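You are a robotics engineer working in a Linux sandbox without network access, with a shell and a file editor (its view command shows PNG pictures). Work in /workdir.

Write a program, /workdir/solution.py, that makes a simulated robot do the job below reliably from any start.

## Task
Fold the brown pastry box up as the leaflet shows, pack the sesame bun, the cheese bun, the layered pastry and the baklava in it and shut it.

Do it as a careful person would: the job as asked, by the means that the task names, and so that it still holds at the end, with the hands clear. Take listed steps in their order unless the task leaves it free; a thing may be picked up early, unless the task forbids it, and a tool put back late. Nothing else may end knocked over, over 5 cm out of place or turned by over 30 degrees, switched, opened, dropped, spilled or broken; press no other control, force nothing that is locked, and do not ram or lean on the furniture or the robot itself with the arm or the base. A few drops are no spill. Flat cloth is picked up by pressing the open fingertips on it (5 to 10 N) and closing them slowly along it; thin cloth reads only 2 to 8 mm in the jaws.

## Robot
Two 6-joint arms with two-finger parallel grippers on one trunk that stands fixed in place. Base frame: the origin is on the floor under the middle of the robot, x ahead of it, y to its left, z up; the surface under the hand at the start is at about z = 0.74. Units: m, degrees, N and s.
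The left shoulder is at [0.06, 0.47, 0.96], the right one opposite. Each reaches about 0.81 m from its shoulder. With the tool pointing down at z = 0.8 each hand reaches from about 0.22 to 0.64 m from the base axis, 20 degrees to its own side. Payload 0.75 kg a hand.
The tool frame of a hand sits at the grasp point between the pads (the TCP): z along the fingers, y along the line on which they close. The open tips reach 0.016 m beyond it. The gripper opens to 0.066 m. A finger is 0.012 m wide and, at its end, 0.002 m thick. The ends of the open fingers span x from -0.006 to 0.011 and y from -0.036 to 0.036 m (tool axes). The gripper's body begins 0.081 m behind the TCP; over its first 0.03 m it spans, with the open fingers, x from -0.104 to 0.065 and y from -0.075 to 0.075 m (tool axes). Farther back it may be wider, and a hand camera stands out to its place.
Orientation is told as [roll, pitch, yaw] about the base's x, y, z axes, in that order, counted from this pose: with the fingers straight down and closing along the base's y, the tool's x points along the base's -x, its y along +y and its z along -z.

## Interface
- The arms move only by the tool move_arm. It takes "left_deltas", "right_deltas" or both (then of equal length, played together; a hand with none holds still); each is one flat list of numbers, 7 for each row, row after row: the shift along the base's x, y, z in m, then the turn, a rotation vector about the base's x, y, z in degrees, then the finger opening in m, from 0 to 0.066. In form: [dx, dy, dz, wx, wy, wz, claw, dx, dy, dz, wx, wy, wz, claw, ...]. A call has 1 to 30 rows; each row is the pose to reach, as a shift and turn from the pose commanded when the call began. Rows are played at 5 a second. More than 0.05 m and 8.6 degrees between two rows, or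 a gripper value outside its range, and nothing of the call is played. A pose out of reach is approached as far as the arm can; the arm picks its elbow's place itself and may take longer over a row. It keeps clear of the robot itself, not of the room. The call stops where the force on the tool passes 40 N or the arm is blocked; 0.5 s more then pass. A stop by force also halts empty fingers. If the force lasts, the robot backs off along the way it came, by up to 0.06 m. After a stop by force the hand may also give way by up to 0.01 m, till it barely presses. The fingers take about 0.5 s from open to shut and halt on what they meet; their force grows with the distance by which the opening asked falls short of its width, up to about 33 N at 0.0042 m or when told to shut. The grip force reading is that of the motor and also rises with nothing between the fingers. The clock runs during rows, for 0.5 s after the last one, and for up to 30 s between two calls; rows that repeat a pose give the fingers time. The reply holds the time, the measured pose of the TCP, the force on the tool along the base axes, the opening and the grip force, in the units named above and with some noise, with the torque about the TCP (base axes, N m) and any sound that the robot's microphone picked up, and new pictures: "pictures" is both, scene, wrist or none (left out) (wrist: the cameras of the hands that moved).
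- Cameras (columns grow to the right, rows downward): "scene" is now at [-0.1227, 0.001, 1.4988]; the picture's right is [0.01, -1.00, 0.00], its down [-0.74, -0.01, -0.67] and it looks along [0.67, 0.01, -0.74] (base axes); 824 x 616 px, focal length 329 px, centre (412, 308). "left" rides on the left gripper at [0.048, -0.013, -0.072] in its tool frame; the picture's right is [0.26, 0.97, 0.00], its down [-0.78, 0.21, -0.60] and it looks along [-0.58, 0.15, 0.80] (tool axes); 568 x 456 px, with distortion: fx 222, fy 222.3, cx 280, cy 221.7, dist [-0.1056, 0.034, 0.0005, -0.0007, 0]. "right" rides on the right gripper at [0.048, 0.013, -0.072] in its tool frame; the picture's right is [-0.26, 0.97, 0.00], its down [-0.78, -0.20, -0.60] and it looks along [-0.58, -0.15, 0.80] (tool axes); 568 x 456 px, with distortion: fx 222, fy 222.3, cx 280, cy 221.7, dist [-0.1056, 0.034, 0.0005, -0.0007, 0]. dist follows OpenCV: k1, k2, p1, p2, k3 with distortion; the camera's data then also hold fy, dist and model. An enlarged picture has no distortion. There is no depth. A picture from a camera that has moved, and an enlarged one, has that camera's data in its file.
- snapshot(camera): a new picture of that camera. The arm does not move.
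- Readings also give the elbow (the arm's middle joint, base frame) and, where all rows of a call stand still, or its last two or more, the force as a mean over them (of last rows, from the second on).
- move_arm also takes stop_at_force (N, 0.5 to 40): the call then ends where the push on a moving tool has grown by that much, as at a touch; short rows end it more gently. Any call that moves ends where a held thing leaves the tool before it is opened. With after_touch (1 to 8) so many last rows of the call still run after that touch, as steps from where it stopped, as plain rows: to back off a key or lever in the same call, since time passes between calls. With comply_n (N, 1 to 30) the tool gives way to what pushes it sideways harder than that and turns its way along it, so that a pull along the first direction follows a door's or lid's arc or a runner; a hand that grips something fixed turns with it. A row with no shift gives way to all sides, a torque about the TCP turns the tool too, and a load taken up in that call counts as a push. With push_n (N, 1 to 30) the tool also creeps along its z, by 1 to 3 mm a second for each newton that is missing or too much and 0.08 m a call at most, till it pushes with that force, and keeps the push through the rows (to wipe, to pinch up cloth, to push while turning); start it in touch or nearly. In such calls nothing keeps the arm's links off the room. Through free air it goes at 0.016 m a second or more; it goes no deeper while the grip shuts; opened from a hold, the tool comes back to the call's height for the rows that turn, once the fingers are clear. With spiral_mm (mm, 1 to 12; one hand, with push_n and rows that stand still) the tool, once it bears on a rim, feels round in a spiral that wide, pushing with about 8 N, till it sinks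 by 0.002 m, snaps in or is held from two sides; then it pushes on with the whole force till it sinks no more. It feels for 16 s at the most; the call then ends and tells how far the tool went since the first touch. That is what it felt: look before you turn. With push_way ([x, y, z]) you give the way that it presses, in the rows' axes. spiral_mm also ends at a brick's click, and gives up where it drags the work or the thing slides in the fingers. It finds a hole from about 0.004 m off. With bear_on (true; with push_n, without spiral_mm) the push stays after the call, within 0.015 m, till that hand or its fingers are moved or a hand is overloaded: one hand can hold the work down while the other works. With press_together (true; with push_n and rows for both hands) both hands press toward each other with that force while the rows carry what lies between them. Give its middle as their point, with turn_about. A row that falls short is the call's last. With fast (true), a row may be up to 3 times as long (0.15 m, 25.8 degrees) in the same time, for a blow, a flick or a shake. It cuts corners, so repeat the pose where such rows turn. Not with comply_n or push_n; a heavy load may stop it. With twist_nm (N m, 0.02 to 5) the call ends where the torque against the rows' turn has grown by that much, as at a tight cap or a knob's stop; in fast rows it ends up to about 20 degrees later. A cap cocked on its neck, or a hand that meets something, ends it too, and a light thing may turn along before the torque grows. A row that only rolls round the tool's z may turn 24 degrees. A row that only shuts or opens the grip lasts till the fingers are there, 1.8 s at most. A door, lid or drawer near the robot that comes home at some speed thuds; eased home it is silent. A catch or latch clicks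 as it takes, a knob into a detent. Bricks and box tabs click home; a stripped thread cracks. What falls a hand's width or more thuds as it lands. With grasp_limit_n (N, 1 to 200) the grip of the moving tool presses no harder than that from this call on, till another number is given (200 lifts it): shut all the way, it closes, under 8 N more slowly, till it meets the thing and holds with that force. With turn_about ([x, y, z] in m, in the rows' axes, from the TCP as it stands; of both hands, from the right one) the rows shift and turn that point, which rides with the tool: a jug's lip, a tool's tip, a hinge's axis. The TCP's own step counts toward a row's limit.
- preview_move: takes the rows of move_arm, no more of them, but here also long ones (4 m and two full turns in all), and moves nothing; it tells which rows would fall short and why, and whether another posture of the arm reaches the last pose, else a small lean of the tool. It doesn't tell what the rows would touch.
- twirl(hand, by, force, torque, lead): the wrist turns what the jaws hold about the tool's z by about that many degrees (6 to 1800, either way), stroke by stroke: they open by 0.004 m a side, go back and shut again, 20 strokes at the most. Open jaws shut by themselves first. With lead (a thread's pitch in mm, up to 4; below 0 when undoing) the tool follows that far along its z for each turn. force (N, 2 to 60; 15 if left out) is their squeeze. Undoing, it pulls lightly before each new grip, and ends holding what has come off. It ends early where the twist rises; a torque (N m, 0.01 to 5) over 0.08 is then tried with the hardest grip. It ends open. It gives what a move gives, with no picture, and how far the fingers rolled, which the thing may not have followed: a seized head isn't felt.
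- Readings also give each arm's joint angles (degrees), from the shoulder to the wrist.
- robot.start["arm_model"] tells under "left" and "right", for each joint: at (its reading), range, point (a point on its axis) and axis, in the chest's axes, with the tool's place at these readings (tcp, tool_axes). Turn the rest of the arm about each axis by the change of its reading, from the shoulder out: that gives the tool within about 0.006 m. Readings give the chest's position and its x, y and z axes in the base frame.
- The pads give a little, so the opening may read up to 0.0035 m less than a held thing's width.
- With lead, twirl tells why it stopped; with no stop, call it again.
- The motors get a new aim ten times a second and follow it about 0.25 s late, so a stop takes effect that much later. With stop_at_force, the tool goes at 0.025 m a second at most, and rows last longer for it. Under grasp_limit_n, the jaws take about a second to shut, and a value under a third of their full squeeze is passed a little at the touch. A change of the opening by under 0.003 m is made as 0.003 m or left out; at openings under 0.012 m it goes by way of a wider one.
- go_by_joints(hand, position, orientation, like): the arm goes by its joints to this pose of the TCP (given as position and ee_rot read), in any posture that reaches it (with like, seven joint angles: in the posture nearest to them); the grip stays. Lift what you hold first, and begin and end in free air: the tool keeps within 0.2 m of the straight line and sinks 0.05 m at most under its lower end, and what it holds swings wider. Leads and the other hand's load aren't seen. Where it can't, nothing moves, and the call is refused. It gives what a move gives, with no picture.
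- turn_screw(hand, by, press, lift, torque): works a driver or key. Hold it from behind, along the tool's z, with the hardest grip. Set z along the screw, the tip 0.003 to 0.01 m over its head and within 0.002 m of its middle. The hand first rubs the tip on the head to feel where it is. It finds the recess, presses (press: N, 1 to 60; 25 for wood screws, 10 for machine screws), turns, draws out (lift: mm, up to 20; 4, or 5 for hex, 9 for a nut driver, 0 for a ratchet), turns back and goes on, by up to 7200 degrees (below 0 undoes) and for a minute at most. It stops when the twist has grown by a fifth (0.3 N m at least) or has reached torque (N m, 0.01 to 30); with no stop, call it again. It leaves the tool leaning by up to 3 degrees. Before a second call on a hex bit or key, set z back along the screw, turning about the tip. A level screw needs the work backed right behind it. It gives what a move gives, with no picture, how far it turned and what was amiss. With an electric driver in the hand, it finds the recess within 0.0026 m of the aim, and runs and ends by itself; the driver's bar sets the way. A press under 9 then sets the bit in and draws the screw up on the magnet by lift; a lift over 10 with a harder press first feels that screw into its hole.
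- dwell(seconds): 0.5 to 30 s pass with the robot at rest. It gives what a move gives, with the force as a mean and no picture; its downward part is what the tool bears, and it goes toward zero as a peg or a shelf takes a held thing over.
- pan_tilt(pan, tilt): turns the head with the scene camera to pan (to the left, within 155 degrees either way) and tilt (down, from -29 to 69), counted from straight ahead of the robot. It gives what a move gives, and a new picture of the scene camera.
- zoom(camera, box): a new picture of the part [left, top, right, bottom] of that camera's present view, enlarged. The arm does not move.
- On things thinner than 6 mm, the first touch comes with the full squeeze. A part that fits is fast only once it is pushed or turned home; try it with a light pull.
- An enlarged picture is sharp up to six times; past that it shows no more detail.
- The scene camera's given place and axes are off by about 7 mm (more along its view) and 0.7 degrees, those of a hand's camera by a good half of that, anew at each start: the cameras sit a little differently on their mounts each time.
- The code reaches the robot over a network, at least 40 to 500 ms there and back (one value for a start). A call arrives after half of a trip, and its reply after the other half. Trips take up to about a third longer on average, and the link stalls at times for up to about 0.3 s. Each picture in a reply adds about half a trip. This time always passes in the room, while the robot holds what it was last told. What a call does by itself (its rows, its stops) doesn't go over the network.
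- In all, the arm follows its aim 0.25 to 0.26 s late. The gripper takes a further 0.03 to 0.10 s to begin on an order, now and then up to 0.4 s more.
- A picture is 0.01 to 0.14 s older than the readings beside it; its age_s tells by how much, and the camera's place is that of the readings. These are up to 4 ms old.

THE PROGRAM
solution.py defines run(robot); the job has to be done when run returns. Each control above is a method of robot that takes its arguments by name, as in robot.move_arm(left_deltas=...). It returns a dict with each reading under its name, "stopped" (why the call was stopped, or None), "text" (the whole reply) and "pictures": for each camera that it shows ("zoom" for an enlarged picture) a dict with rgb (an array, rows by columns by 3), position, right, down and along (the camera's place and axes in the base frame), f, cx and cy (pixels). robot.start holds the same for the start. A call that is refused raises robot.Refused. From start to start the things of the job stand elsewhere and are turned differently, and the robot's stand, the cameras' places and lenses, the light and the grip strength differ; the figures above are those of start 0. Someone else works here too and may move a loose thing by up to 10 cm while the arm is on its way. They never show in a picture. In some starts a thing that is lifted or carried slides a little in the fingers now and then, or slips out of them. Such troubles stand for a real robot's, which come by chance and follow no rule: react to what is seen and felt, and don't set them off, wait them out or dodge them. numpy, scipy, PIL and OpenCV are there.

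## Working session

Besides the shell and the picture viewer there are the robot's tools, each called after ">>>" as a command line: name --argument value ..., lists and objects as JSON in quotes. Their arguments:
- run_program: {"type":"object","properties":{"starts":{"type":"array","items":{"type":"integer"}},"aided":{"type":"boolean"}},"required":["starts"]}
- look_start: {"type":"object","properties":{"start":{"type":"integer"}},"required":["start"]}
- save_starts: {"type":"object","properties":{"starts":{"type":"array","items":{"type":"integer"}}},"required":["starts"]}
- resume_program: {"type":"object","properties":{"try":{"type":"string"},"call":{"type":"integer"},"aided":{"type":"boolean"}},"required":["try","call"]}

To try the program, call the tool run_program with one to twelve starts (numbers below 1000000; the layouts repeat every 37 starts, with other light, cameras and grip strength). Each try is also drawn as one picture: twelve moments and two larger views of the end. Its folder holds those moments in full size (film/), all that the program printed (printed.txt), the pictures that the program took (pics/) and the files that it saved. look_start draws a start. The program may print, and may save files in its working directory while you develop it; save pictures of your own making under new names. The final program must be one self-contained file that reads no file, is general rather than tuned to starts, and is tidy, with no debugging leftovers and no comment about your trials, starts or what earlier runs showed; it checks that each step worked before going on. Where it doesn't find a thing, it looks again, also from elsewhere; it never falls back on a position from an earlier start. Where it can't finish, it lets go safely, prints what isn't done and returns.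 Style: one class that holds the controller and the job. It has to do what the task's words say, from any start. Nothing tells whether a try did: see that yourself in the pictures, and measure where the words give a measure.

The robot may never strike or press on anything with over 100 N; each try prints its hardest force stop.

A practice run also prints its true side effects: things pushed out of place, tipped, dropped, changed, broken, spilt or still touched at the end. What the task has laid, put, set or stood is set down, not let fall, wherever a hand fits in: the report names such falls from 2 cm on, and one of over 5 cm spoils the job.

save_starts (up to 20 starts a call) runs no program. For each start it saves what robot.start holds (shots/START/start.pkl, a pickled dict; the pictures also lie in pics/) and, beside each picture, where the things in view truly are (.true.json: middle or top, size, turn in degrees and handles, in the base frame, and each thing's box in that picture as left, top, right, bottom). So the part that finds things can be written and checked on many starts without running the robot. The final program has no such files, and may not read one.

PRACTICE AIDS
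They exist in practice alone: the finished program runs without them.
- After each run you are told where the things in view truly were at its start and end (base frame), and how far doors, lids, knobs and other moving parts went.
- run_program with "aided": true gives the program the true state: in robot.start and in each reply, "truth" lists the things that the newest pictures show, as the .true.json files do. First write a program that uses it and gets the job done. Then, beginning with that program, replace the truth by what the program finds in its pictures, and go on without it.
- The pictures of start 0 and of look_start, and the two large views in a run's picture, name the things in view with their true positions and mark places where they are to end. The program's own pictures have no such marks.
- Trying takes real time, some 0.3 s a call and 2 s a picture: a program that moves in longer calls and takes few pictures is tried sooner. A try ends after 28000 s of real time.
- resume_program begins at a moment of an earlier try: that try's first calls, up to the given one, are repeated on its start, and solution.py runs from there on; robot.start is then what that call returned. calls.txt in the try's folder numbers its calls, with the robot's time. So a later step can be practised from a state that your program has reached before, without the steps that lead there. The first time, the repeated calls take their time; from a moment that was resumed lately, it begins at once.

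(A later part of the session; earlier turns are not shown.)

```bash
cd /workdir && cat src/b_pastry.py; cat src/dev.py; cat mk2.py; cat dry.py; cat t24.py; cat lg2.sh lg.sh; cat pv.py
```

```text
# ---------------------------------------------------------------- pastries

PASTRY_BASE = 0.003                       # pan and card lift a pastry by about as much


def pastry_kind(name, width, length, height, domed):
    """A convex model: a dome on an oval or a block, with its length along y."""
    if domed:
        c, s = cos_sin(np.arange(0, 360, 15))
        rings = ((0.04, 0.71), (0.11, 0.93), (0.19, 1.0), (0.47, 0.95), (0.71, 0.81), (0.89, 0.58), (0.99, 0.25))
        points = np.vstack([np.c_[c * radius, s * radius, np.full(len(c), 2 * z)] for z, radius in rings])
    else:
        points = np.array([(x, y, z) for x in (-1, 1) for y in (-1, 1) for z in (0, 2)])
    return SimpleNamespace(name=name, width=width, length=length, height=height,
                           points=points * (width / 2, length / 2, height / 2) + PASTRY_BASE * Z)


BUN = pastry_kind("bun", 0.053, 0.069, 0.031, True)
LAYERED = pastry_kind("layered pastry", 0.046, 0.056, 0.027, False)
BAKLAVA = pastry_kind("baklava", 0.038, 0.048, 0.025, False)
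PLACES_IN_BOX = ((BUN, vec(0.031, 0.029)), (BUN, vec(-0.031, -0.031)), (LAYERED, vec(-0.033, 0.039)), (BAKLAVA, vec(0.037, -0.037)))


def pastry_edge_rating(inside, outside):
    """From 0 to 1: a pastry has a sharp outline and nothing grey within it, whereas its pan is grey."""
    warm_inside, warm_outside = (np.clip((yellowness(side) - 0.1) / 0.15, 0, 1) for side in (inside, outside))
    return warm_inside * (0.75 * np.tanh(contrast_of(inside - outside) / 0.3) + 0.25 * (1 - warm_outside))


def pastry_outline(view, kind, place, count=60):
    """Points along the outline that a pastry at (x, y, yaw) shows to the view, and their directions."""
    points = apply(flat_pose(*place), kind.points)
    hull = cv2.convexHull(project(view, points).astype(np.float32), returnPoints=False)[:, 0]
    ring = points[np.r_[hull, hull[0]]]
    run = np.r_[0, np.cumsum(np.linalg.norm(np.diff(project(view, ring), axis=0), axis=1))]
    outline = np.column_stack([np.interp(np.linspace(0, run[-1], count, endpoint=False), run, column) for column in ring.T])
    return outline, np.roll(outline, 1, 0) - np.roll(outline, -1, 0)


def pastry_match(view, kind, place):
    points, _ = pastry_outline(view, kind, place)
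    outline = project(view, points)
    outward = (np.roll(outline, -1, 0) - np.roll(outline, 1, 0))[:, ::-1] * (1, -1)
    outward *= view.focal[0] / np.linalg.norm(points[0] - view.pose[:3, 3]) / (np.linalg.norm(outward, axis=1)[:, None] + 1e-9)
    offsets = outward * vec(0.0007, 0.0015, 0.003)[:, None, None]
    match = pastry_edge_rating(sample(view.log, outline - offsets), sample(view.log, outline + offsets))
    return np.where(sample(view.black, outline + offsets, 1) > 0.01, 0.35, match).mean()


def colours_on(view, xy):
    grid = np.arange(-0.018, 0.018, 0.001)
    return top_view(view, view.log, xy[0] + grid, xy[1] + grid, 0.022)


def shows_green(view, xy):
    """The baklava alone has green in it."""
    log = colours_on(view, xy)
    return ((log[..., 1] - log[..., 0] > 0.04) & (yellowness(log) > 0.2)).mean() > 0.015


def fit_pastry(view, kind, place):
    start = NONE
    for size in (3, 1):
        result = minimize(lambda change: -pastry_match(view, kind, place + change * (0.001, 0.001, 3)), start, method="Nelder-Mead",
                          options=dict(initial_simplex=start + np.vstack([NONE, np.eye(3) * size]), xatol=0.2, fatol=0.002))
        start = result.x
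    x, y, yaw = place + start * (0.001, 0.001, 3)
    return SimpleNamespace(kind=kind, xy=vec(x, y), yaw=yaw, match=-result.fun,
                           redness=np.mean(colours_on(view, (x, y)) @ vec(1, -1, 0)))


def find_pastries(view, middle, span):
    """All that looks like a pastry within span of a point, the best first."""
    maps, shifts = edge_maps(view, view.black, middle, span + 0.1, 0.002, pastry_edge_rating), np.arange(-span, span, 0.002)
    yaws, fits = np.arange(0, 180, 10), []
    for kind in (BUN, LAYERED, BAKLAVA):
        votes = np.array([edge_votes(maps, *pastry_outline(view, kind, (*middle[:2], yaw)), shifts) for yaw in yaws])
        peaks = np.argwhere(votes == maximum_filter(votes, (7, 5, 5), mode="wrap"))
        peaks = peaks[np.argsort(-votes[tuple(peaks.T)])[:150]]
        places = [vec(middle[0] + shifts[i], middle[1] + shifts[j], yaws[k]) for k, i, j in peaks]
        places = [place for place in places if shows_green(view, place) == (kind is BAKLAVA)]
        places.sort(key=lambda place: -pastry_match(view, kind, place))
        fits += [fit_pastry(view, kind, place) for place in places[:12]]
    found = []
    for fit in sorted(fits, key=lambda fit: -fit.match):
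        if fit.match > 0.55 and all(np.linalg.norm(fit.xy - other.xy) > 0.035 for other in found):
            found.append(fit)
    return found


# ======================= DEV ONLY
import pickle, base64, builtins, sys, traceback, time
np.set_printoptions(precision=1,suppress=True,linewidth=220)
def print(*a):
    with open('log.txt','a') as f: builtins.print(*a,file=f)
TN={'front wall':FRONT,'wall top':TOP,'inner wall':INNER,'back wall':BACK,'lid':LID,'lid flap':FLAP,'right side':7,'left side':8,'right lid wing':9,'left lid wing':10,'right front ear':11,'right back ear':12,'left front ear':13,'left back ear':14}
SN=['B','fw','top','in','bw','lid','flap','S+','S-','W+','W-','E+f','E+b','E-f','E-b']
class Dev(PastryBoxJob):
    def __init__(s,robot):
        s.n=0; s.T={}; s.quiet=False
        if STATE:
            import zlib; d=pickle.loads(zlib.decompress(base64.b64decode(STATE))); s.__dict__.update(d); s.robot=robot; s.reading={**s.reading,**robot.start}
        else: super().__init__(robot)
        s.note(robot.start)
    def mark(s,name):
        d={k:v for k,v in s.__dict__.items() if k not in('robot',)}
        d['reading']={k:v for k,v in s.reading.items() if k not in('pictures','truth')}; d['head']={**s.head,'rgb':np.zeros_like(s.head['rgb'])[:,:,:3]}
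        import zlib
        open('state_%s.txt'%name,'w').write('%d %s'%(s.n,base64.b64encode(zlib.compress(pickle.dumps(d))).decode())); print('=====',name,'call',s.n,'t',s.reading['t'])
    def note(s,r):
        for t in r.get('truth') or []: s.T[t['name'].replace('brown pastry box ','')]={**t,'n':s.n}
    def call(s,control,**kw):
        s.n+=1; r=super().call(control,**kw); s.note(r)
        snd=[l for l in r['text'].split('\n') if 'sound' in l.lower() or 'click' in l.lower()]
        if snd: print('SOUND',snd)
        if r.get('stopped') or 'short' in r['text']: print('STOPPED',r.get('stopped'),[l for l in r['text'].split('\n') if 'short' in l])
        return r
    def move(s,paths,**kw):
        try: return super().move(paths,**kw)
        finally:
            fr=sys._getframe(1)
            if fr.f_code.co_name=='travel':
                with open('joints.txt','a') as f:
                    for h in paths: f.write(' '.join(map(str,[MIRROR[h],*s.hands[h].q,*s.hands[h].lag,*s.joints(h)]))+'\n')
            if not s.quiet and s.box is not None and fr.f_code.co_name not in('park','lift','calibrate','travel'): s.show('%s:%d'%(fr.f_code.co_name,fr.f_lineno),paths)
    def show(s,tag,hs=MIRROR):
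        for h in hs:
            A=s.box[:3,:3]; print(f'[{s.n}]',tag,h[0],'B',s.in_box(s.tip(h))*1000,'err',s.miss(h)@A*1000,'F',np.array(s.reading[h+'_ft_force'])@A,'g %.1f'%(s.gap(h)*1000),'q',np.round(np.degrees(s.joints(h))).astype(int))
    def truth(s,tag='',fit=None):
        b=s.T.get('brown pastry box',{}); yaw=turn_between(s.box[:3,:3],np.eye(3))[2]
        print('  >',tag,'[%d]'%s.n,'true',b.get('centre'),b.get('yaw'),'tilt',b.get('tilt'),'est-true',(s.box[:2,3]-b['centre'][:2])*1000 if b else s.box[:2,3]*1000,'%.1f'%yaw,'q %.2f'%fit.quality if fit else '',
          ' '.join('%s=%.*f%s%s'%(SN[i],int(i in (1,2,3)),s.T[k]['now'],'' if s.T[k]['n']>=s.n-2 else '?','' if s.T[k]['now']==s.folds[i] else '/%.0f'%s.folds[i]) for k,i in TN.items() if k in s.T and (abs(s.T[k]['now'])>0.9 or abs(s.folds[i])>.9)))
    def resync(s,h):
        p=s.hands[h].sent[0]; super().resync(h)
        if s.hands[h].sent[0] is not p: print('RESYNC',h,(s.hands[h].sent[0]-p)*1e3)
    def true_fold(s,i): return s.T[[k for k in TN if TN[k]==i][0]]['now']
    def cheat(s):
        for k,i in TN.items():
            if k in s.T: s.folds[i]=s.T[k]['now']
    def look(s,*a,**kw):
        fit=super().look(*a,**kw); s.truth('look:'+sys._getframe(1).f_code.co_name,fit); return fit
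    def peek(s,tag=''):
        v=s.box_view(); s.cheat()
        b=s.T.get('brown pastry box',{})
        fit=fit_box([v],s.box,s.folds,(0.02,0.02,1e-4,.01,.01,5),reaches=(30,20,12,8,5,3,3))
        if fit.quality>.5: s.box=flat_pose(*fit.pose[:2,3],turn_between(fit.pose[:3,:3],np.eye(3))[2])
        s.truth(tag,fit)
    def glance(s,tag=''):
        s.box_view(); s.truth(tag)
    def measure_shot(s,view,fit):
        print('shot',view.camera,'q %.2f hits %d'%(fit.quality,fit.hits),None if view.q is None else np.round(np.degrees(view.q))); return PastryBoxJob.measure_shot(view,fit)
    def solve_calibration(s,shots):
        s.sol=None; r=super().solve_calibration(shots); s.sol=(r.cost,np.sqrt(np.diag(np.linalg.inv(r.jac.T@r.jac))),np.linalg.norm(r.fun[30:].reshape(-1,6),axis=1)); return r
    def calibrate(s):
        super().calibrate(); print('cal cost %.1f'%s.sol[0],s.sol[2])
        for h in MIRROR: print(h,np.degrees(s.joint_offset[h]),s.mount[h]*[1e3,1e3,1e3,1,1,1])
        print('scene',s.mount[SCENE]*[1e3,1e3,1e3,1,1,1]); s.truth('cal')
def run(robot):
    b=Dev(robot)
    try: experiment(b)
    except Exception: print(traceback.format_exc())
def close_up(b,hand,pt,half,name):
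    v=b.hand_view(hand); c=np.clip(project(v,pt[None])[0],half+1,np.array([567,455])-half)
    r=b.call('zoom',camera=hand,box=[int(c[0]-half),int(c[1]-half*.8),int(c[0]+half),int(c[1]+half*.8)])
    cv2.imwrite(name,(255*(r['pictures']['zoom']['rgb'][::-1,::-1,2::-1]/255)**.5).astype(np.uint8))
import sys,glob
# mk2.py EXP [RUN STAGE]
parts=sorted(glob.glob('src/[a-z]_*.py'))+['src/dev.py','ex/%s.py'%sys.argv[1]]; st='None'
if len(sys.argv)>2:
    d=glob.glob('runs/%s*'%sys.argv[2])[0]; n,b=open('%s/state_%s.txt'%(d,sys.argv[3])).read().split(); st=repr(b); print('resume',d,'call',n)
open('solution.py','w').write(''.join(open(p).read() for p in parts)+'STATE=%s\n'%st)
# dev: dry run with an ideal robot; reports reach, joint ranges, hand-hand and platform distances
from hm import *
import sys
class Dry(PastryBoxJob):
    def __init__(s,place,folds={}):
        s.joint_offset={h:np.zeros(6) for h in MIRROR}; s.box=flat_pose(*place); s.folds=with_angles(np.zeros(15),folds) if folds else np.zeros(15)
        s.room=lambda p: np.ones(len(p)); s.clicks=2; s.packed=[]; s.questions=(); s.hands={}; s.log=[]
        for h in MIRROR:
            s.hands[h]=st=SimpleNamespace(finger=0,lag=np.zeros(6),trim=np.zeros(6),p=vec(0.3,-0.52*MIRROR[h],1.03),R=s.leaning(0,0,45,False),gap=.066,push=NONE)
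            st.q=s.posture(h,st.p,st.R,st.gap)
    def joints(s,h): return s.hands[h].q
    def gap(s,h): return max(s.hands[h].gap,.04*(s.hands[h].gap==0))
    def tip(s,h): return s.hands[h].p.copy()
    def resync(s,h): pass
    def look(s,*a,**k): pass
    def bring_to(s,*a): pass
    def station(s,*a): pass
    def play(s,*a,**k): pass
    def move(s,paths,step=.03,twist=7,hold=0,**k):
        paths={h:[p] if isinstance(p,dict) else p for h,p in paths.items()}; rows=s.spread_out(paths,step,twist)
        f=sys._getframe(1); tag=f.f_code.co_name+':%d'%f.f_lineno
        for k in range(len(list(rows.values())[0])):
            for h in rows:
                st=s.hands[h]; r=rows[h][k]; q=inverse(h,r['p']-r['R']@s.tip_in_tool(h,r['gap']),r['R'],st.q)
                vars(st).update(r)
                if q is not None: st.q=q
            C={h:cloud(st.p,st.R,st.gap,st.finger)[::3] for h,st in s.hands.items()}
            d=dist(C[LEFT],C[RIGHT]) if np.linalg.norm(s.hands[LEFT].p-s.hands[RIGHT].p)<.4 else .3
            for h in rows:
                st=s.hands[h]; c=C[h]; pl=np.hypot(np.maximum(c[:,0]-PLATFORM_X,0),np.maximum(c[:,2]-PLATFORM_Z,0)).min()
                s.log.append((tag,h,wrist_reach(h,st.p+0,st.R) if 0 else np.linalg.norm(st.p-st.R@s.tip_in_tool(h,st.gap)-st.R[:,2]*WRIST_TO_TCP-shoulder(h)),d,pl,*np.degrees(st.q)))
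    def report(s,name):
        for h in MIRROR:
            L=[l for l in s.log if l[1]==h]
            if not L: continue
            A=np.array([l[2:] for l in L]); w=lambda i:L[i][0]
            print('%-14s'%name,h[0],'reach %.3f..%.3f(%s)'%(A[:,0].min(),A[:,0].max(),w(A[:,0].argmax())),'hands %.0f(%s)'%(A[:,1].min()*1e3,w(A[:,1].argmin())),'plat %.0f'%(A[:,2].min()*1e3),'J2 %d J3 %d J4 %d..%d J5 %d..%d J6 %d..%d'%(A[:,4].min(),A[:,5].max(),A[:,6].min(),A[:,6].max(),A[:,7].min(),A[:,7].max(),A[:,8].min(),A[:,8].max()))
def dry(name,place,folds,f):
    b=Dry(place,folds)
    try: f(b)
    except Setback as e: print(name,place,'SETBACK',e)
    b.report('%s %.3f %.3f'%(name,*place[:2])); return b
SIDES={7:94,8:94,11:-40,12:-40,13:-40,14:-40}; EARS={7:92,8:92,11:88,12:88,13:88,14:88}; TRAY={**EARS,1:90,2:90,3:90}
from dry import *
dry('far',(.355,.17,0),{},lambda b:b.raise_side(1))
for p in ((.35,.16,0),(.33,.185,0),(.36,.185,0)): dry('front',p,EARS,lambda b:b.raise_front())
for p in ((.35,.14,0),): dry('roll',p,{**EARS,1:55},lambda b:(b.roll_inner_wall(),b.seat_tabs(5)))
for p in ((.35,.14,0),(.35,.10,0),(.37,.16,0)):
  dry('back',p,TRAY,lambda b:b.raise_back_wall())
  for bw,lid in ((38,16),(30,12),(46,22)):
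    dry('wings%d'%bw,p,{**TRAY,4:bw,5:lid},lambda b:b.fold_wings())
  dry('flap',p,{**TRAY,4:36,5:16,9:92,10:92,6:-36},lambda b:b.fold_flap())
for p in ((.35,.10,0),(.33,.115,0),(.33,.08,0),(.36,.115,0)): dry('shut',p,{**TRAY,4:28,5:14,9:92,10:92,6:82},lambda b:b.shut())
./lg.sh "^shot${1:+|$1}" 260 | sed -E 's/est-true.* q / q /; s/ (fw|top|in|S\+|S-|E.[fb])=[-0-9.?/]*//g; s/ +/ /g' | cut -c1-${2:-150}
#!/bin/bash
d=$(ls -d /workdir/runs/* | tail -1); echo $d; cut -c1-${2:-170} $d/log.txt | grep -Ev "${1:-touch}"
from hm import *
import json,pickle
def load(path):
    j=json.load(open(path.replace('.png','.json'))); j=dict(j); j['rgb']=cv2.imread(path)[...,::-1].copy()
    for k,a in (('f','focal'),('f','fx')):
        if k not in j and a in j: j[k]=j[a]
    return make_view(j)
def kept(v):
    w=make_view(dict(rgb=cv2.imdecode(v['png'],1),position=v['pose'][:3,3],right=v['pose'][:3,0],down=v['pose'][:3,1],along=v['pose'][:3,2],f=v['focal'][0],fy=v['focal'][1],cx=v['centre'][0]+.5,cy=v['centre'][1]+.5,dist=v['lens'])); return w
def true(s):
    T={}
    for f in glob.glob(f'shots/{s}/pics/*.true.json'):
        j=json.load(open(f)); j=j if isinstance(j,list) else j.get('things',j)
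        for t in j: T[t['name']]=t
    return T
def start(s): return make_view(pickle.load(open(f'shots/{s}/start.pkl','rb'))['pictures']['scene'])
```

```bash
cd /workdir && cat hm.py; python3 t24.py 2>&1 | cut -c1-200 | head -40; ls ex src_old1
```

```text
# dev: offline hand model + clearance checks
import glob,numpy as np
from scipy.spatial import cKDTree
exec(''.join(open(p).read() for p in sorted(glob.glob('src/[a-z]_*.py'))))
np.set_printoptions(precision=1,suppress=True,linewidth=200)
def blk(x,y,z,h=0.006):
    g=np.stack(np.meshgrid(*[np.linspace(a,b,max(2,int((b-a)/h)+1)) for a,b in (x,y,z)],indexing='ij'),-1)
    m=np.ones(g.shape[:3],bool); m[1:-1,1:-1,1:-1]=False; return g[m]
BODY=np.vstack([blk((-.033,.033),(-.075,.075),(-.125,-.097)),blk((-.035,.035),(-.035,.035),(-.24,-.125)),blk((-.104,-.06),(-.023,.023),(-.16,-.105)),blk((-.06,-.03),(-.02,.02),(-.175,-.15)),blk((.04,.065),(-.022,.022),(-.11,-.088))])
def fingers(gap):
    out=[]
    for d in np.arange(0,.097,.004):
        w=min(.005+d*.3,.028); t=min(.002+d*.42,.024)
        for s in (1,-1):
            out+= [(x,s*(gap/2+y),-d) for x in np.linspace(-w,w,2+int(w/.003)) for y in (0,t)]
    return np.array(out)
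def cloud(p,R,gap,finger=0,body=False):
    pts=BODY if body else np.vstack([BODY,fingers(gap)])
    return p+(pts-[0,finger*gap/2,0])@R.T
def dist(a,b): return cKDTree(a).query(b)[0].min()
def job(x=.36,y=.17,yaw=0):
    b=PastryBoxJob.__new__(PastryBoxJob); b.box=flat_pose(x,y,yaw); b.folds=np.zeros(15); b.joint_offset={h:np.zeros(6) for h in MIRROR}
    b.hands={h:SimpleNamespace(finger=0) for h in MIRROR}; return b
def card(b,folds=None,only=None):
    P=panel_poses(b.box,b.folds if folds is None else folds); g=np.stack(np.meshgrid(np.arange(-.14,.14,.003),np.arange(-.21,.37,.003)),-1).reshape(-1,2); l=panel_at(g)
    return np.vstack([apply(P[i],np.c_[g[l==i],np.zeros((l==i).sum())]) for i in (only or range(15))])
def qq(b,h,p,R,gap=0):
    q=b.posture(h,p,R,gap); return None if q is None else np.round(np.degrees(q)).astype(int)
far 0.355 0.170 l reach 0.377..0.539(travel:774) hands 1(raise_side:1181) plat 152 J2 -21 J3 114 J4 0..5 J5 55..86 J6 32..123
far 0.355 0.170 r reach 0.377..0.571(lift:791) hands 15(pry:1145) plat 110 J2 -21 J3 114 J4 0..26 J5 40..86 J6 -56..47
front 0.350 0.160 l reach 0.353..0.376(travel:774) hands 72(raise_front:1245) plat 95 J2 -18 J3 120 J4 2..44 J5 25..82 J6 38..103
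front 0.350 0.160 r reach 0.377..0.556(raise_front:1247) hands 29(raise_front:1247) plat 105 J2 -21 J3 114 J4 0..24 J5 38..86 J6 -56..53
front 0.330 0.185 l reach 0.322..0.373(travel:774) hands 72(raise_front:1245) plat 75 J2 -18 J3 127 J4 2..50 J5 23..82 J6 38..99
front 0.330 0.185 r reach 0.377..0.568(raise_front:1247) hands 29(raise_front:1247) plat 85 J2 -21 J3 114 J4 0..22 J5 39..86 J6 -56..56
front 0.360 0.185 l reach 0.348..0.375(travel:774) hands 72(raise_front:1245) plat 105 J2 -17 J3 121 J4 2..45 J5 27..82 J6 38..98
front 0.360 0.185 r reach 0.377..0.583(raise_front:1247) hands 29(raise_front:1247) plat 115 J2 -21 J3 114 J4 0..22 J5 43..86 J6 -56..54
roll 0.350 0.140 l reach 0.364..0.519(travel:774) hands 13(lift:791) plat 95 J2 -21 J3 117 J4 0..42 J5 26..86 J6 32..111
roll 0.350 0.140 r reach 0.377..0.558(roll_inner_wall:1276) hands 9(roll_inner_wall:1276) plat 57 J2 -21 J3 114 J4 -36..50 J5 31..86 J6 -56..129
back 0.350 0.140 l reach 0.311..0.519(lift:791) hands 14(raise_lid:1348) plat 108 J2 -21 J3 129 J4 0..86 J5 37..86 J6 -47..54
back 0.350 0.140 r reach 0.382..0.509(travel:774) hands 300(travel:774) plat 103 J2 -19 J3 113 J4 0..28 J5 36..85 J6 -49..128
wings38 0.350 0.140 l reach 0.137..0.530(travel:774) hands 171(fold_wing:1372) plat 64 J2 -53 J3 165 J4 -65..54 J5 -3..105 J6 -141..310
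wings38 0.350 0.140 r reach 0.382..0.509(travel:774) hands 300(travel:774) plat 103 J2 -19 J3 113 J4 0..28 J5 36..85 J6 -49..128
wings30 0.350 0.140 l reach 0.125..0.516(travel:774) hands 217(fold_wing:1372) plat 30 J2 -37 J3 167 J4 -2..130 J5 7..104 J6 -263..287
wings30 0.350 0.140 r reach 0.382..0.509(travel:774) hands 300(travel:774) plat 103 J2 -19 J3 113 J4 0..28 J5 36..85 J6 -49..128
wings46 0.350 0.140 l reach 0.186..0.572(travel:774) hands 115(fold_wing:1372) plat 86 J2 -50 J3 155 J4 -62..24 J5 23..117 J6 -146..32
wings46 0.350 0.140 r reach 0.382..0.509(travel:774) hands 300(travel:774) plat 103 J2 -19 J3 113 J4 0..28 J5 36..85 J6 -49..128
flap 0.350 0.140 l reach 0.325..0.425(bend_flap:1394) hands 88(bend_flap:1394) plat 105 J2 -21 J3 126 J4 -50..59 J5 65..112 J6 -59..67
flap 0.350 0.140 r reach 0.377..0.509(travel:774) hands 300(travel:774) plat 103 J2 -21 J3 114 J4 0..28 J5 36..86 J6 -56..128
back 0.350 0.100 l reach 0.302..0.552(lift:791) hands 14(raise_lid:1348) plat 108 J2 -21 J3 131 J4 0..90 J5 36..86 J6 -44..57
back 0.350 0.100 r reach 0.381..0.477(travel:774) hands 300(travel:774) plat 103 J2 -19 J3 113 J4 1..33 J5 33..85 J6 -49..122
Starting over, as the left hand cannot reach [0.2 0.3 1. ].
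Starting over, as the left hand cannot reach [0.2 0.3 1. ].
Starting over, as the left hand cannot reach [0.2 0.3 1. ].
Starting over, as the left hand cannot reach [0.2 0.3 1. ].
Starting over, as the left hand cannot reach [0.2 0.3 1. ].
Starting over, as the left hand cannot reach [0.2 0.3 1. ].
wings38 (0.35, 0.1, 0) SETBACK a wing does not stay folded
wings38 0.350 0.100 l reach 0.239..0.538(travel:774) hands 171(fold_wing:1372) plat 105 J2 -21 J3 144 J4 -109..35 J5 8..102 J6 -131..32
wings38 0.350 0.100 r reach 0.377..0.477(travel:774) hands 300(travel:774) plat 103 J2 -21 J3 114 J4 0..33 J5 33..86 J6 -56..122
wings30 0.350 0.100 l reach 0.111..0.511(travel:774) hands 217(fold_wing:1372) plat 30 J2 -45 J3 170 J4 -35..81 J5 -21..101 J6 -164..293
wings30 0.350 0.100 r reach 0.381..0.477(travel:774) hands 300(travel:774) plat 103 J2 -19 J3 113 J4 1..33 J5 33..85 J6 -49..122
wings46 0.350 0.100 l reach 0.205..0.593(travel:774) hands 115(fold_wing:1372) plat 86 J2 -44 J3 151 J4 -61..25 J5 28..124 J6 -127..32
wings46 0.350 0.100 r reach 0.381..0.477(travel:774) hands 300(travel:774) plat 103 J2 -19 J3 113 J4 1..33 J5 33..85 J6 -49..122
flap 0.350 0.100 l reach 0.311..0.453(bend_flap:1394) hands 88(bend_flap:1394) plat 105 J2 -21 J3 129 J4 -48..65 J5 63..117 J6 -59..64
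flap 0.350 0.100 r reach 0.377..0.477(travel:774) hands 300(travel:774) plat 103 J2 -21 J3 114 J4 0..33 J5 33..86 J6 -56..122
back 0.370 0.160 l reach 0.325..0.515(lift:791) hands 14(raise_lid:1348) plat 127 J2 -21 J3 126 J4 0..82 J5 40..86 J6 -46..51
back 0.370 0.160 r reach 0.384..0.536(travel:774) hands 300(travel:774) plat 121 J2 -18 J3 112 J4 0..25 J5 41..85 J6 -49..131
wings38 0.370 0.160 l reach 0.154..0.550(travel:774) hands 171(fold_wing:1372) plat 76 J2 -46 J3 161 J4 -51..55 J5 -5..109 J6 -144..306
ex:
a1.py
a10.py
a11.py
a2.py
a3.py
a4.py
a5.py
a6.py
a7.py
a8.py
a9.py
b1.py
c1.py
c10.py
c11.py
c12.py
c13.py
c14.py
c2.py
c3.py
c4.py
c5.py
c6.py
c7.py
c8.py
c9.py
d1.py
d10.py
d11.py
d12.py
d13.py
d2.py
d3.py
d4.py
d5.py
d6.py
d7.py
d8.py
d9.py
e1.py

src_old1:
a_math.py
b_pastry.py
c_ctrl.py
d_job.py
dev.py
```

```bash
cd /workdir && cat src_old1/d_job.py 2>/dev/null | head -150 || cat src_old1/c_job.py | head -150
```

```text
    # ------------------------------------------------------------ holding and dragging

    def hover(self, hand, p, R, gap, finger=0, height=0.1):
        """Brings the tip to p from above."""
        if self.hands[hand].p[2] < TABLE + height - 0.005:
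            self.lift(hand, height=height)
        self.steer_finger(hand, finger)
        self.travel({hand: dict(p=vec(p[0], p[1], max(p[2], TABLE + height)), R=R, gap=gap)})
        self.move({hand: dict(p=p)}, hold=1)
        self.settle(hand)

    def press_down(self, hand, x, y, R, force, gap=0.0, height=CARD):
        """Sets the fingertips on the card and leaves them pressing."""
        self.steer_finger(hand, 0)
        spot = self.at(x, y, height + self.tip_clearance(hand, R))
        self.hover(hand, spot + 0.014 * Z, R, gap)
        self.move({hand: [dict(p=spot), dict(push=-force / 2 * Z), dict(push=-force * Z)]}, step=0.005)

    def drag(self, goal, spots, force=9):
        """Slides the box to a pose under a fingertip of each hand."""
        shift, twist = goal[:3, 3] - self.box[:3, 3], turn_between(goal[:3, :3], self.box[:3, :3])
        count = 2 + int((np.linalg.norm(shift) + np.radians(abs(twist[2])) * 0.2) / 0.022)
        poses = [rigid(turn(twist * share) @ self.box[:3, :3], self.box[:3, 3] + shift * share)
                 for share in np.linspace(0, 1.15, count + 1)]
        paths = {}
        for hand, (x, y) in spots.items():
            track = np.array([apply(pose, vec(x, y, CARD)) for pose in poses])
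            R = self.reaching(hand, track, 45 if hand == LEFT else 20, (0, -12 * MIRROR[hand]))
            self.press_down(hand, x, y, R, force)
            track[:, 2] = self.hands[hand].p[2]
            paths[hand] = [dict(p=b, push=force * (0.45 * unit(b - a) - Z)) for a, b in zip(track, track[1:])]
            paths[hand].append(dict(push=-force * Z))
        self.move(paths, step=0.03)
        self.box = poses[round(count / 1.15)]
        self.park(*spots)

    def slide(self, goal, force=10):
        """Slides the box to a pose under the two fingertips that press on it."""
        state, start = self.hands[LEFT], self.box
        shift, twist = goal[:3, 3] - start[:3, 3], turn_between(goal[:3, :3], start[:3, :3])
        count, path, last = 2 + int(max(np.linalg.norm(shift) / 0.02, abs(twist[2]) / 6)), [], state.p
        for share in np.linspace(0, 1.1, count + 1)[1:]:
            motion = rigid(turn(twist * share) @ start[:3, :3], start[:3, 3] + shift * share) @ np.linalg.inv(start)
            p = apply(motion, state.p)
            path.append(dict(p=p, R=motion[:3, :3] @ state.R, push=force * (0.45 * unit(p - last) - Z)))
            last = p
        self.move({LEFT: path + [dict(push=-force * Z)]})
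        self.box = goal

    # ------------------------------------------------------------ folding

    def pry(self, hand, hinge, out, length, R, force):
        """Pushes one open finger against the edge of a flat panel and lifts the edge by friction."""
        finger = int(np.sign(R[:, 1] @ self.way(*out)))
        self.steer_finger(hand, finger)
        inward = -self.way(*out)
        edge = self.at(*(hinge + out * length)) + self.tip_clearance(hand, R) * Z
        self.hover(hand, edge - inward * 0.01 + 0.014 * Z, R, FULL_GAP, finger, height=0.075)
        holder = OTHER[hand]
        holding = self.hands[holder].push
        self.move({hand: [dict(p=edge - inward * 0.01), dict(push=-5 * Z), dict(p=edge),
                          dict(push=inward * force / 2 - 5 * Z), dict(push=inward * force - 4 * Z)],
                   holder: [{}, {}, {}, dict(push=holding - inward * force / 4), dict(push=holding - inward * force / 2)]},
                  step=0.005)
        start = self.tip(hand)
        arc = [dict(p=start, push=force * inward)]
        for angle in range(5, 41, 5):
            c, s = cos_sin(angle)
            ease = np.interp(angle, (20, 40), (force, 6))
            arc.append(dict(p=start + length * ((1 - c) * inward + s * Z), push=ease * inward))
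        self.move({hand: arc, holder: [{}] * 6 + [dict(push=holding)]}, hold=1)
        if self.miss(hand) @ inward < 0.009:
            return True
        self.move({hand: [dict(push=NONE), dict(p=edge - inward * 0.012 + 0.05 * Z)]})
        self.lift(hand, height=0.075)
        return False

    def sweep(self, hand, hinge, out, radius, angles, gaps=None, force=2.0, **options):
        """Leads a fingertip round a crease, behind the panel that it pushes over."""
        path = []
        for k, angle in enumerate(angles):
            c, s = cos_sin(angle)
            along, normal = c * out + s * Z, c * Z - s * out
            path.append(dict(p=self.at(*(hinge + along * radius + (Z - normal) * CARD / 2)), push=force * self.way(*normal)))
            if gaps is not None:
                path[-1]["gap"] = np.interp(angle, *gaps)
        self.move({hand: path}, **options)

    def raise_side(self, e, y, top=136):
        hinge, out = vec(e * SIDE_X, y, 0), e * X
        for force in ((16, 18, 18, 18) if e > 0 else (9, 12, 15, 15)):
            if self.pry(LEFT, hinge, out, 0.0535, self.leaning(e * 8, 0, 90), force):
                break
            self.look([SIDE[e]], hands=[LEFT], scene=False, reaches=(12, 8, 5, 3, 3))
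        else:
            raise Setback("the side could not be lifted")
        self.sweep(LEFT, hinge, out, 0.044, np.linspace(52, top, 11), ((50, 110), (FULL_GAP, 0.03)), hold=18, pictures="wrist")
        self.truth('held')
        self.sweep(LEFT, hinge, out, 0.046, (120, 105, 90, 75), force=0)
        self.lift(LEFT)
        self.folds[SIDE[e]] = 0.58 * top

    def on_panel(self, panel, folds, point, along, normal):
        """Tip and tool for jaws that straddle a panel at a point, all given in the flat blank."""
        T = panel_poses(self.box, folds)[panel]
        return dict(p=apply(T, point), R=T[:3, :3] @ tool_axes(along, normal))

    def fork_on_ear(self, e, f, angle, side=94):
        """Jaws that straddle an ear from above; the hand's camera swings round the far side."""
        folds = self.folds.copy()
        folds[EAR[e, f]], folds[SIDE[e]] = angle, side
        c, s = cos_sin(np.interp(angle, (60, 100), (24, 0)) if f < 0 else 0)
        return self.on_panel(EAR[e, f], folds, vec(e * 0.118, f * 0.125, 0), vec(-e * c, f * s, 0), -f * Z)

    def fold_ear(self, e, f, top):
        start = max(self.folds[EAR[e, f]], 15)
        grip = self.fork_on_ear(e, f, start)
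        spot = self.fork_on_ear(e, f, self.folds[EAR[e, f]], self.folds[SIDE[e]])["p"]
        self.hover(LEFT, spot + 0.04 * Z, grip["R"], 0.045)
        self.move({LEFT: [dict(p=spot), dict(p=grip["p"], gap=0.0)]}, step=0.015, hold=4, grasp_limit_n=12)
        self.move({LEFT: [self.fork_on_ear(e, f, angle) for angle in np.linspace(start, top, 19)[1:]]}, twist=8.2, hold=14)
        back = [self.fork_on_ear(e, f, angle) for angle in np.linspace(top, 0.56 * top, 10)[1:]]
        self.move({LEFT: back + [dict(gap=0.02), {}, dict(p=back[-1]["p"] + 0.07 * Z)]}, twist=8.2)
        self.folds[EAR[e, f]] = 0.56 * top

    def rolled(self, outward, sideways):
        """Tool that closes across the front wall, leaning out from the wall and along it."""
        return self.box[:3, :3] @ turn(outward * X) @ turn(sideways * Y) @ self.leaning(0, 0, 0, False)

    def raise_front(self):
        self.hover(RIGHT, self.at(0, -0.2135, 0.015), self.rolled(8, 0), FULL_GAP, -1, height=0.075)
        holding = self.hands[LEFT].push
        self.move({RIGHT: [dict(p=self.at(0, -0.2135, 0.001)), dict(push=-5 * Z), dict(p=self.at(0, -0.2035, 0.001)),
                           dict(push=self.way(0, 4, -5)), dict(push=self.way(0, 8, -4))],
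                   LEFT: [{}, {}, {}, dict(push=holding - self.way(0, 2)), dict(push=holding - self.way(0, 4))]}, step=0.005)
        y0 = self.in_box(self.tip(RIGHT))[1]
        path = [dict(p=self.at(0, y0 + y, z), R=self.rolled(lean, 0), push=self.way(0, force))
                for y, z, lean, force in ((0, 0.003, 8, 8), (0.001, 0.009, 8, 8), (0.002, 0.015, 8, 7), (0.004, 0.021, 8, 5),
                                          (0.008, 0.027, 9, 4), (0.016, 0.031, 11, 3), (0.032, 0.031, 16, 2),
                                          (0.053, 0.027, 22, 2), (0.075, 0.024, 28, 2))]
        self.move({RIGHT: path, LEFT: [{}] * 4 + [dict(push=holding)]}, step=0.012)
        self.peek('pried')
        self.sweep(RIGHT, vec(0, -END_Y, 0), -Y, 0.04, np.linspace(45, 100, 7), force=3, hold=15)
        self.peek('held')
        self.sweep(RIGHT, vec(0, -END_Y, 0), -Y, 0.042, (85, 70, 60), force=0)
        self.move({RIGHT: dict(p=self.at(0, -0.175, 0.125))})

    def on_inner_wall(self, front, over, reach):
        """A point of the inner wall's outer face, in the box's frame."""
```

```bash
cd /workdir && cat ex/c12.py ex/c13.py ex/c14.py | head -80; for r in 041 042 044; do echo == $r; grep -E "^\[" runs/${r}_*/log.txt | head -30 | cut -c1-170; done
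```

```text
def experiment(b):
    b.quiet=False
    b.roll_inner_wall(); b.park(LEFT,RIGHT); b.peek('done'); b.mark('back')
def experiment(b):
    b.quiet=True
    b.press_down(RIGHT,0.0,-0.19,b.leaning(0,-30,-90),16,0.05); b.peek()
    for e,f,top in ((1,1,158),(-1,1,158),(1,-1,154),(-1,-1,154)):
        b.fold_ear(e,f,top); b.peek('ear')
    b.park(LEFT,RIGHT); b.peek()
    b.press_down(LEFT,0,0.02,b.leaning(0,22,90),16,0.04); b.peek(); b.mark('front')
    for k in range(3):
        b.raise_front(); b.peek('raised')
        if b.folds[FRONT]>45: break
    b.slide(flat_pose(.35,.14,0),12); b.peek('slid')
    b.mark('roll'); b.quiet=False
    b.roll_inner_wall(); b.park(LEFT,RIGHT); b.peek('done'); b.mark('back')
def experiment(b):
    b.quiet=False
    b.move({RIGHT: dict(push=NONE)},hold=1)
    for lim in (22,200):
        b.move({RIGHT: dict(gap=0.0)},hold=8,grasp_limit_n=lim); b.peek('sq')
    b.move({RIGHT: dict(gap=0.025)},hold=3); b.peek('open')
    b.lift(RIGHT); b.park(LEFT,RIGHT); b.peek('done'); b.mark('back')
== 041
[94] hover:743 r B [  1.  -40.7  17.1] err [ 1.  -0.7 -1. ] F [-2.  -2.4  1.6] g 0.0 q [60 63 48 19 41 46]
[95] press_down:751 r B [ -0.3 -39.    4.3] err [-0.3  1.   0.2] F [ 1.1  0.8 17.7] g 0.0 q [60 64 48 20 40 44]
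[97] hover:743 l B [114.1   9.6  40.2] err [-0.9 -0.4 -1.8] F [0.4 0.3 1.2] g 50.1 q [ 35  43  76   0  69 125]
[98] sweep:821 l B [58.7 10.3 36.6] err [2.8 0.3 3.4] F [ 5.8 -2.4  0.9] g 19.6 q [ 38  37  88   1  62 127]
[100] sweep:821 l B [56.5 10.8 34. ] err [5.2 0.8 6.1] F [ 7.6 -2.   1.7] g 20.0 q [ 38  37  89   1  61 127]
[102] sweep:821 l B [53.1 10.8 30.8] err [4.8 0.8 7.3] F [ 6.3 -0.5  9.2] g 20.0 q [ 38  37  90   1  59 127]
[104] sweep:821 l B [49.7 10.9 25.5] err [3.4 0.9 6.1] F [ 5.5  1.  17.9] g 19.6 q [ 39  37  91   1  59 127]
[106] sweep:821 l B [46.8 10.6 18.7] err [2.  0.6 2.9] F [ 6.2  1.6 21.3] g 19.6 q [ 39  38  91   2  58 127]
[108] sweep:821 l B [46.8 10.7 18.3] err [2.4 0.7 3.9] F [ 5.4  2.1 27.9] g 19.6 q [ 39  38  91   2  58 127]
[110] experiment:1013 l B [46.6 11.1 18. ] err [2.1 1.1 3.6] F [ 4.7  2.4 28.9] g 19.6 q [ 39  38  91   2  58 127]
[112] sweep:821 l B [96.  10.8 47.8] err [0.  0.8 1.2] F [-4.4  2.5  1. ] g 19.3 q [ 36  41  78   0  69 125]
[116] hover:743 l B [-115.5   11.8   38.9] err [-0.5  1.8 -3.1] F [0.3 0.9 0.9] g 50.4 q [ 59  18 123 -16  37 160]
[117] sweep:821 l B [-55.8   8.7  34.6] err [ 0.1 -1.3  1.5] F [-4.2  1.9  4.2] g 19.6 q [ 53  22 117 -15  37 153]
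[119] sweep:821 l B [-48.6   8.6  27.5] err [ 0.5 -1.4  2.7] F [-8.3  2.8 14.6] g 20.0 q [ 52  24 116 -15  36 152]
[121] sweep:821 l B [-43.4   8.7  17.8] err [ 1.4 -1.3  2. ] F [-6.4  2.7 19.5] g 19.6 q [ 52  26 116 -16  35 152]
[123] experiment:1013 l B [-43.3   8.8  17.7] err [ 1.6 -1.2  1.9] F [-7.8  2.9 20.6] g 19.8 q [ 52  26 116 -16  35 152]
[125] sweep:821 l B [-96.    8.1  49.1] err [-0.1 -1.9  2.5] F [ 2.2 -3.3 -1.6] g 19.3 q [ 59  17 122 -16  38 159]
== 042
[99] h l B [49.2 10.3 24.6] err [1.6 0.4 3.2] F [ 6.4 -0.  10.2] g 19.8 q [ 39  38  90   1  60 128]
[107] h l B [-44.6   9.5  20.4] err [ 2.6 -0.5 -1.1] F [-4.9  1.4  9.1] g 19.8 q [ 52  25 116 -16  35 153]
[175] hover:743 r B [   1.1 -171.6   80.3] err [ 1.1 -0.1 -2.5] F [0.4 1.4 1.5] g 59.8 q [ 46  31 105  50  28   1]
[176] roll_inner_wall:919 r B [  0.7 -90.1 104. ] err [ 0.7 -3.3  0.5] F [-2.4 -5.3  0.7] g 59.6 q [53 37 86 34 33 25]
[178] roll_inner_wall:923 r B [  3.  -69.9  97.8] err [ 3.  -4.7  0.3] F [-4.1 -8.5  1.1] g 59.3 q [54 40 81 32 34 29]
[180] roll_inner_wall:923 r B [  3.  -56.8  88.7] err [ 3.  -4.1  2.2] F [-3.9 -7.7  2.4] g 59.6 q [56 43 77 29 34 32]
[182] roll_inner_wall:923 r B [  3.2 -48.1  76. ] err [ 3.2 -3.4  4. ] F [-3.  -7.8  3.3] g 59.6 q [56 46 74 26 36 36]
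[184] roll_inner_wall:923 r B [  3.8 -44.8  66.5] err [ 3.8 -1.7  6.6] F [-3.4 -8.1  4.5] g 56.6 q [59 47 70 11 37 50]
[186] roll_inner_wall:923 r B [  3.8 -43.7  59.2] err [ 3.8  0.9 11.1] F [-4.6 -7.9  6.7] g 52.7 q [64 49 66 -9 41 69]
[188] roll_inner_wall:923 r B [  4.3 -46.7  50.6] err [ 4.3  2.1 13.2] F [-2.9 -7.5  6.2] g 47.6 q [ 68  52  61 -25  48  81]
[190] roll_inner_wall:923 r B [  5.2 -54.8  42.6] err [ 5.2  1.3 13.6] F [ -3.3 -10.5   7.8] g 38.4 q [ 70  55  58 -33  53  86]
[194] roll_inner_wall:923 r B [  5.3 -65.   35.1] err [ 5.3 -0.3 11. ] F [-0.7 -3.1  0.2] g 29.0 q [ 72  57  57 -38  56  89]
[196] roll_inner_wall:923 r B [  5.7 -70.6  37.6] err [ 5.7  2.9 16.5] F [-2.6 -7.1 -1.6] g 22.3 q [ 72  57  57 -40  58  90]
[198] roll_inner_wall:923 r B [  4.8 -76.3  37.2] err [ 4.8  6.2 17.7] F [ 3.1  6.3 -5.3] g 16.6 q [ 72  56  59 -41  56  90]
[200] roll_inner_wall:925 r B [  6.6 -80.9  36.7] err [ 6.2  2.  17.2] F [-2.6 -8.9  0.6] g 8.7 q [ 72  56  58 -41  58  90]
[202] roll_inner_wall:928 r B [  2.9 -71.1  41.6] err [ 4.5  7.7 22.1] F [ 3.2  7.2 -0.3] g 25.3 q [ 73  56  58 -41  57  90]
== 044
[193] hover:743 r B [   1.7 -173.    80.8] err [ 1.7 -0.8 -1.3] F [-0.8  1.   1. ] g 65.8 q [ 46  30 105  51  28   0]
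[194] roll_inner_wall:899 r B [ -0.3 -87.2 104. ] err [-0.3 -0.4  0.4] F [-3.  -5.6  0.4] g 65.5 q [53 37 86 34 33 25]
[195] roll_inner_wall:902 r B [  3.  -46.   46.1] err [3.  2.8 8.7] F [-1.8 -5.4  3.1] g 54.3 q [ 68  52  62 -25  48  81]
[197] roll_inner_wall:902 r B [  2.6 -49.5  41.4] err [ 2.6  6.6 12.4] F [-1.  -4.9  4.2] g 46.7 q [ 71  55  59 -33  53  86]
[200] roll_inner_wall:902 r B [  3.3 -61.   35.9] err [ 3.3  3.2 12.7] F [-1.8 -5.8 -0.2] g 32.9 q [ 72  57  57 -38  56  89]
[202] roll_inner_wall:902 r B [  5.1 -69.   37.1] err [ 5.1  4.  18. ] F [ -2.9 -11.6   1.4] g 25.1 q [ 72  57  57 -41  58  90]
[204] roll_inner_wall:902 r B [  5.8 -75.8  37.1] err [ 5.8  6.7 19.6] F [ 2.   5.  -2.5] g 17.0 q [ 72  56  58 -41  57  90]
[206] roll_inner_wall:904 r B [  4.9 -75.9  37.2] err [ 7.3  7.8 19.7] F [ -3.4 -12.2   2.6] g 16.8 q [ 72  57  57 -40  57  89]
[208] roll_inner_wall:906 r B [  3.8 -77.3  37.2] err [ 7.6  7.7 19.7] F [-1.7 -8.4 11.9] g 16.8 q [ 72  57  57 -41  57  89]
[210] roll_inner_wall:909 r B [  1.5 -70.7  38.3] err [ 5.4  7.4 20.8] F [ 2.7  7.8 -3.6] g 25.3 q [ 72  56  58 -41  56  90]
```

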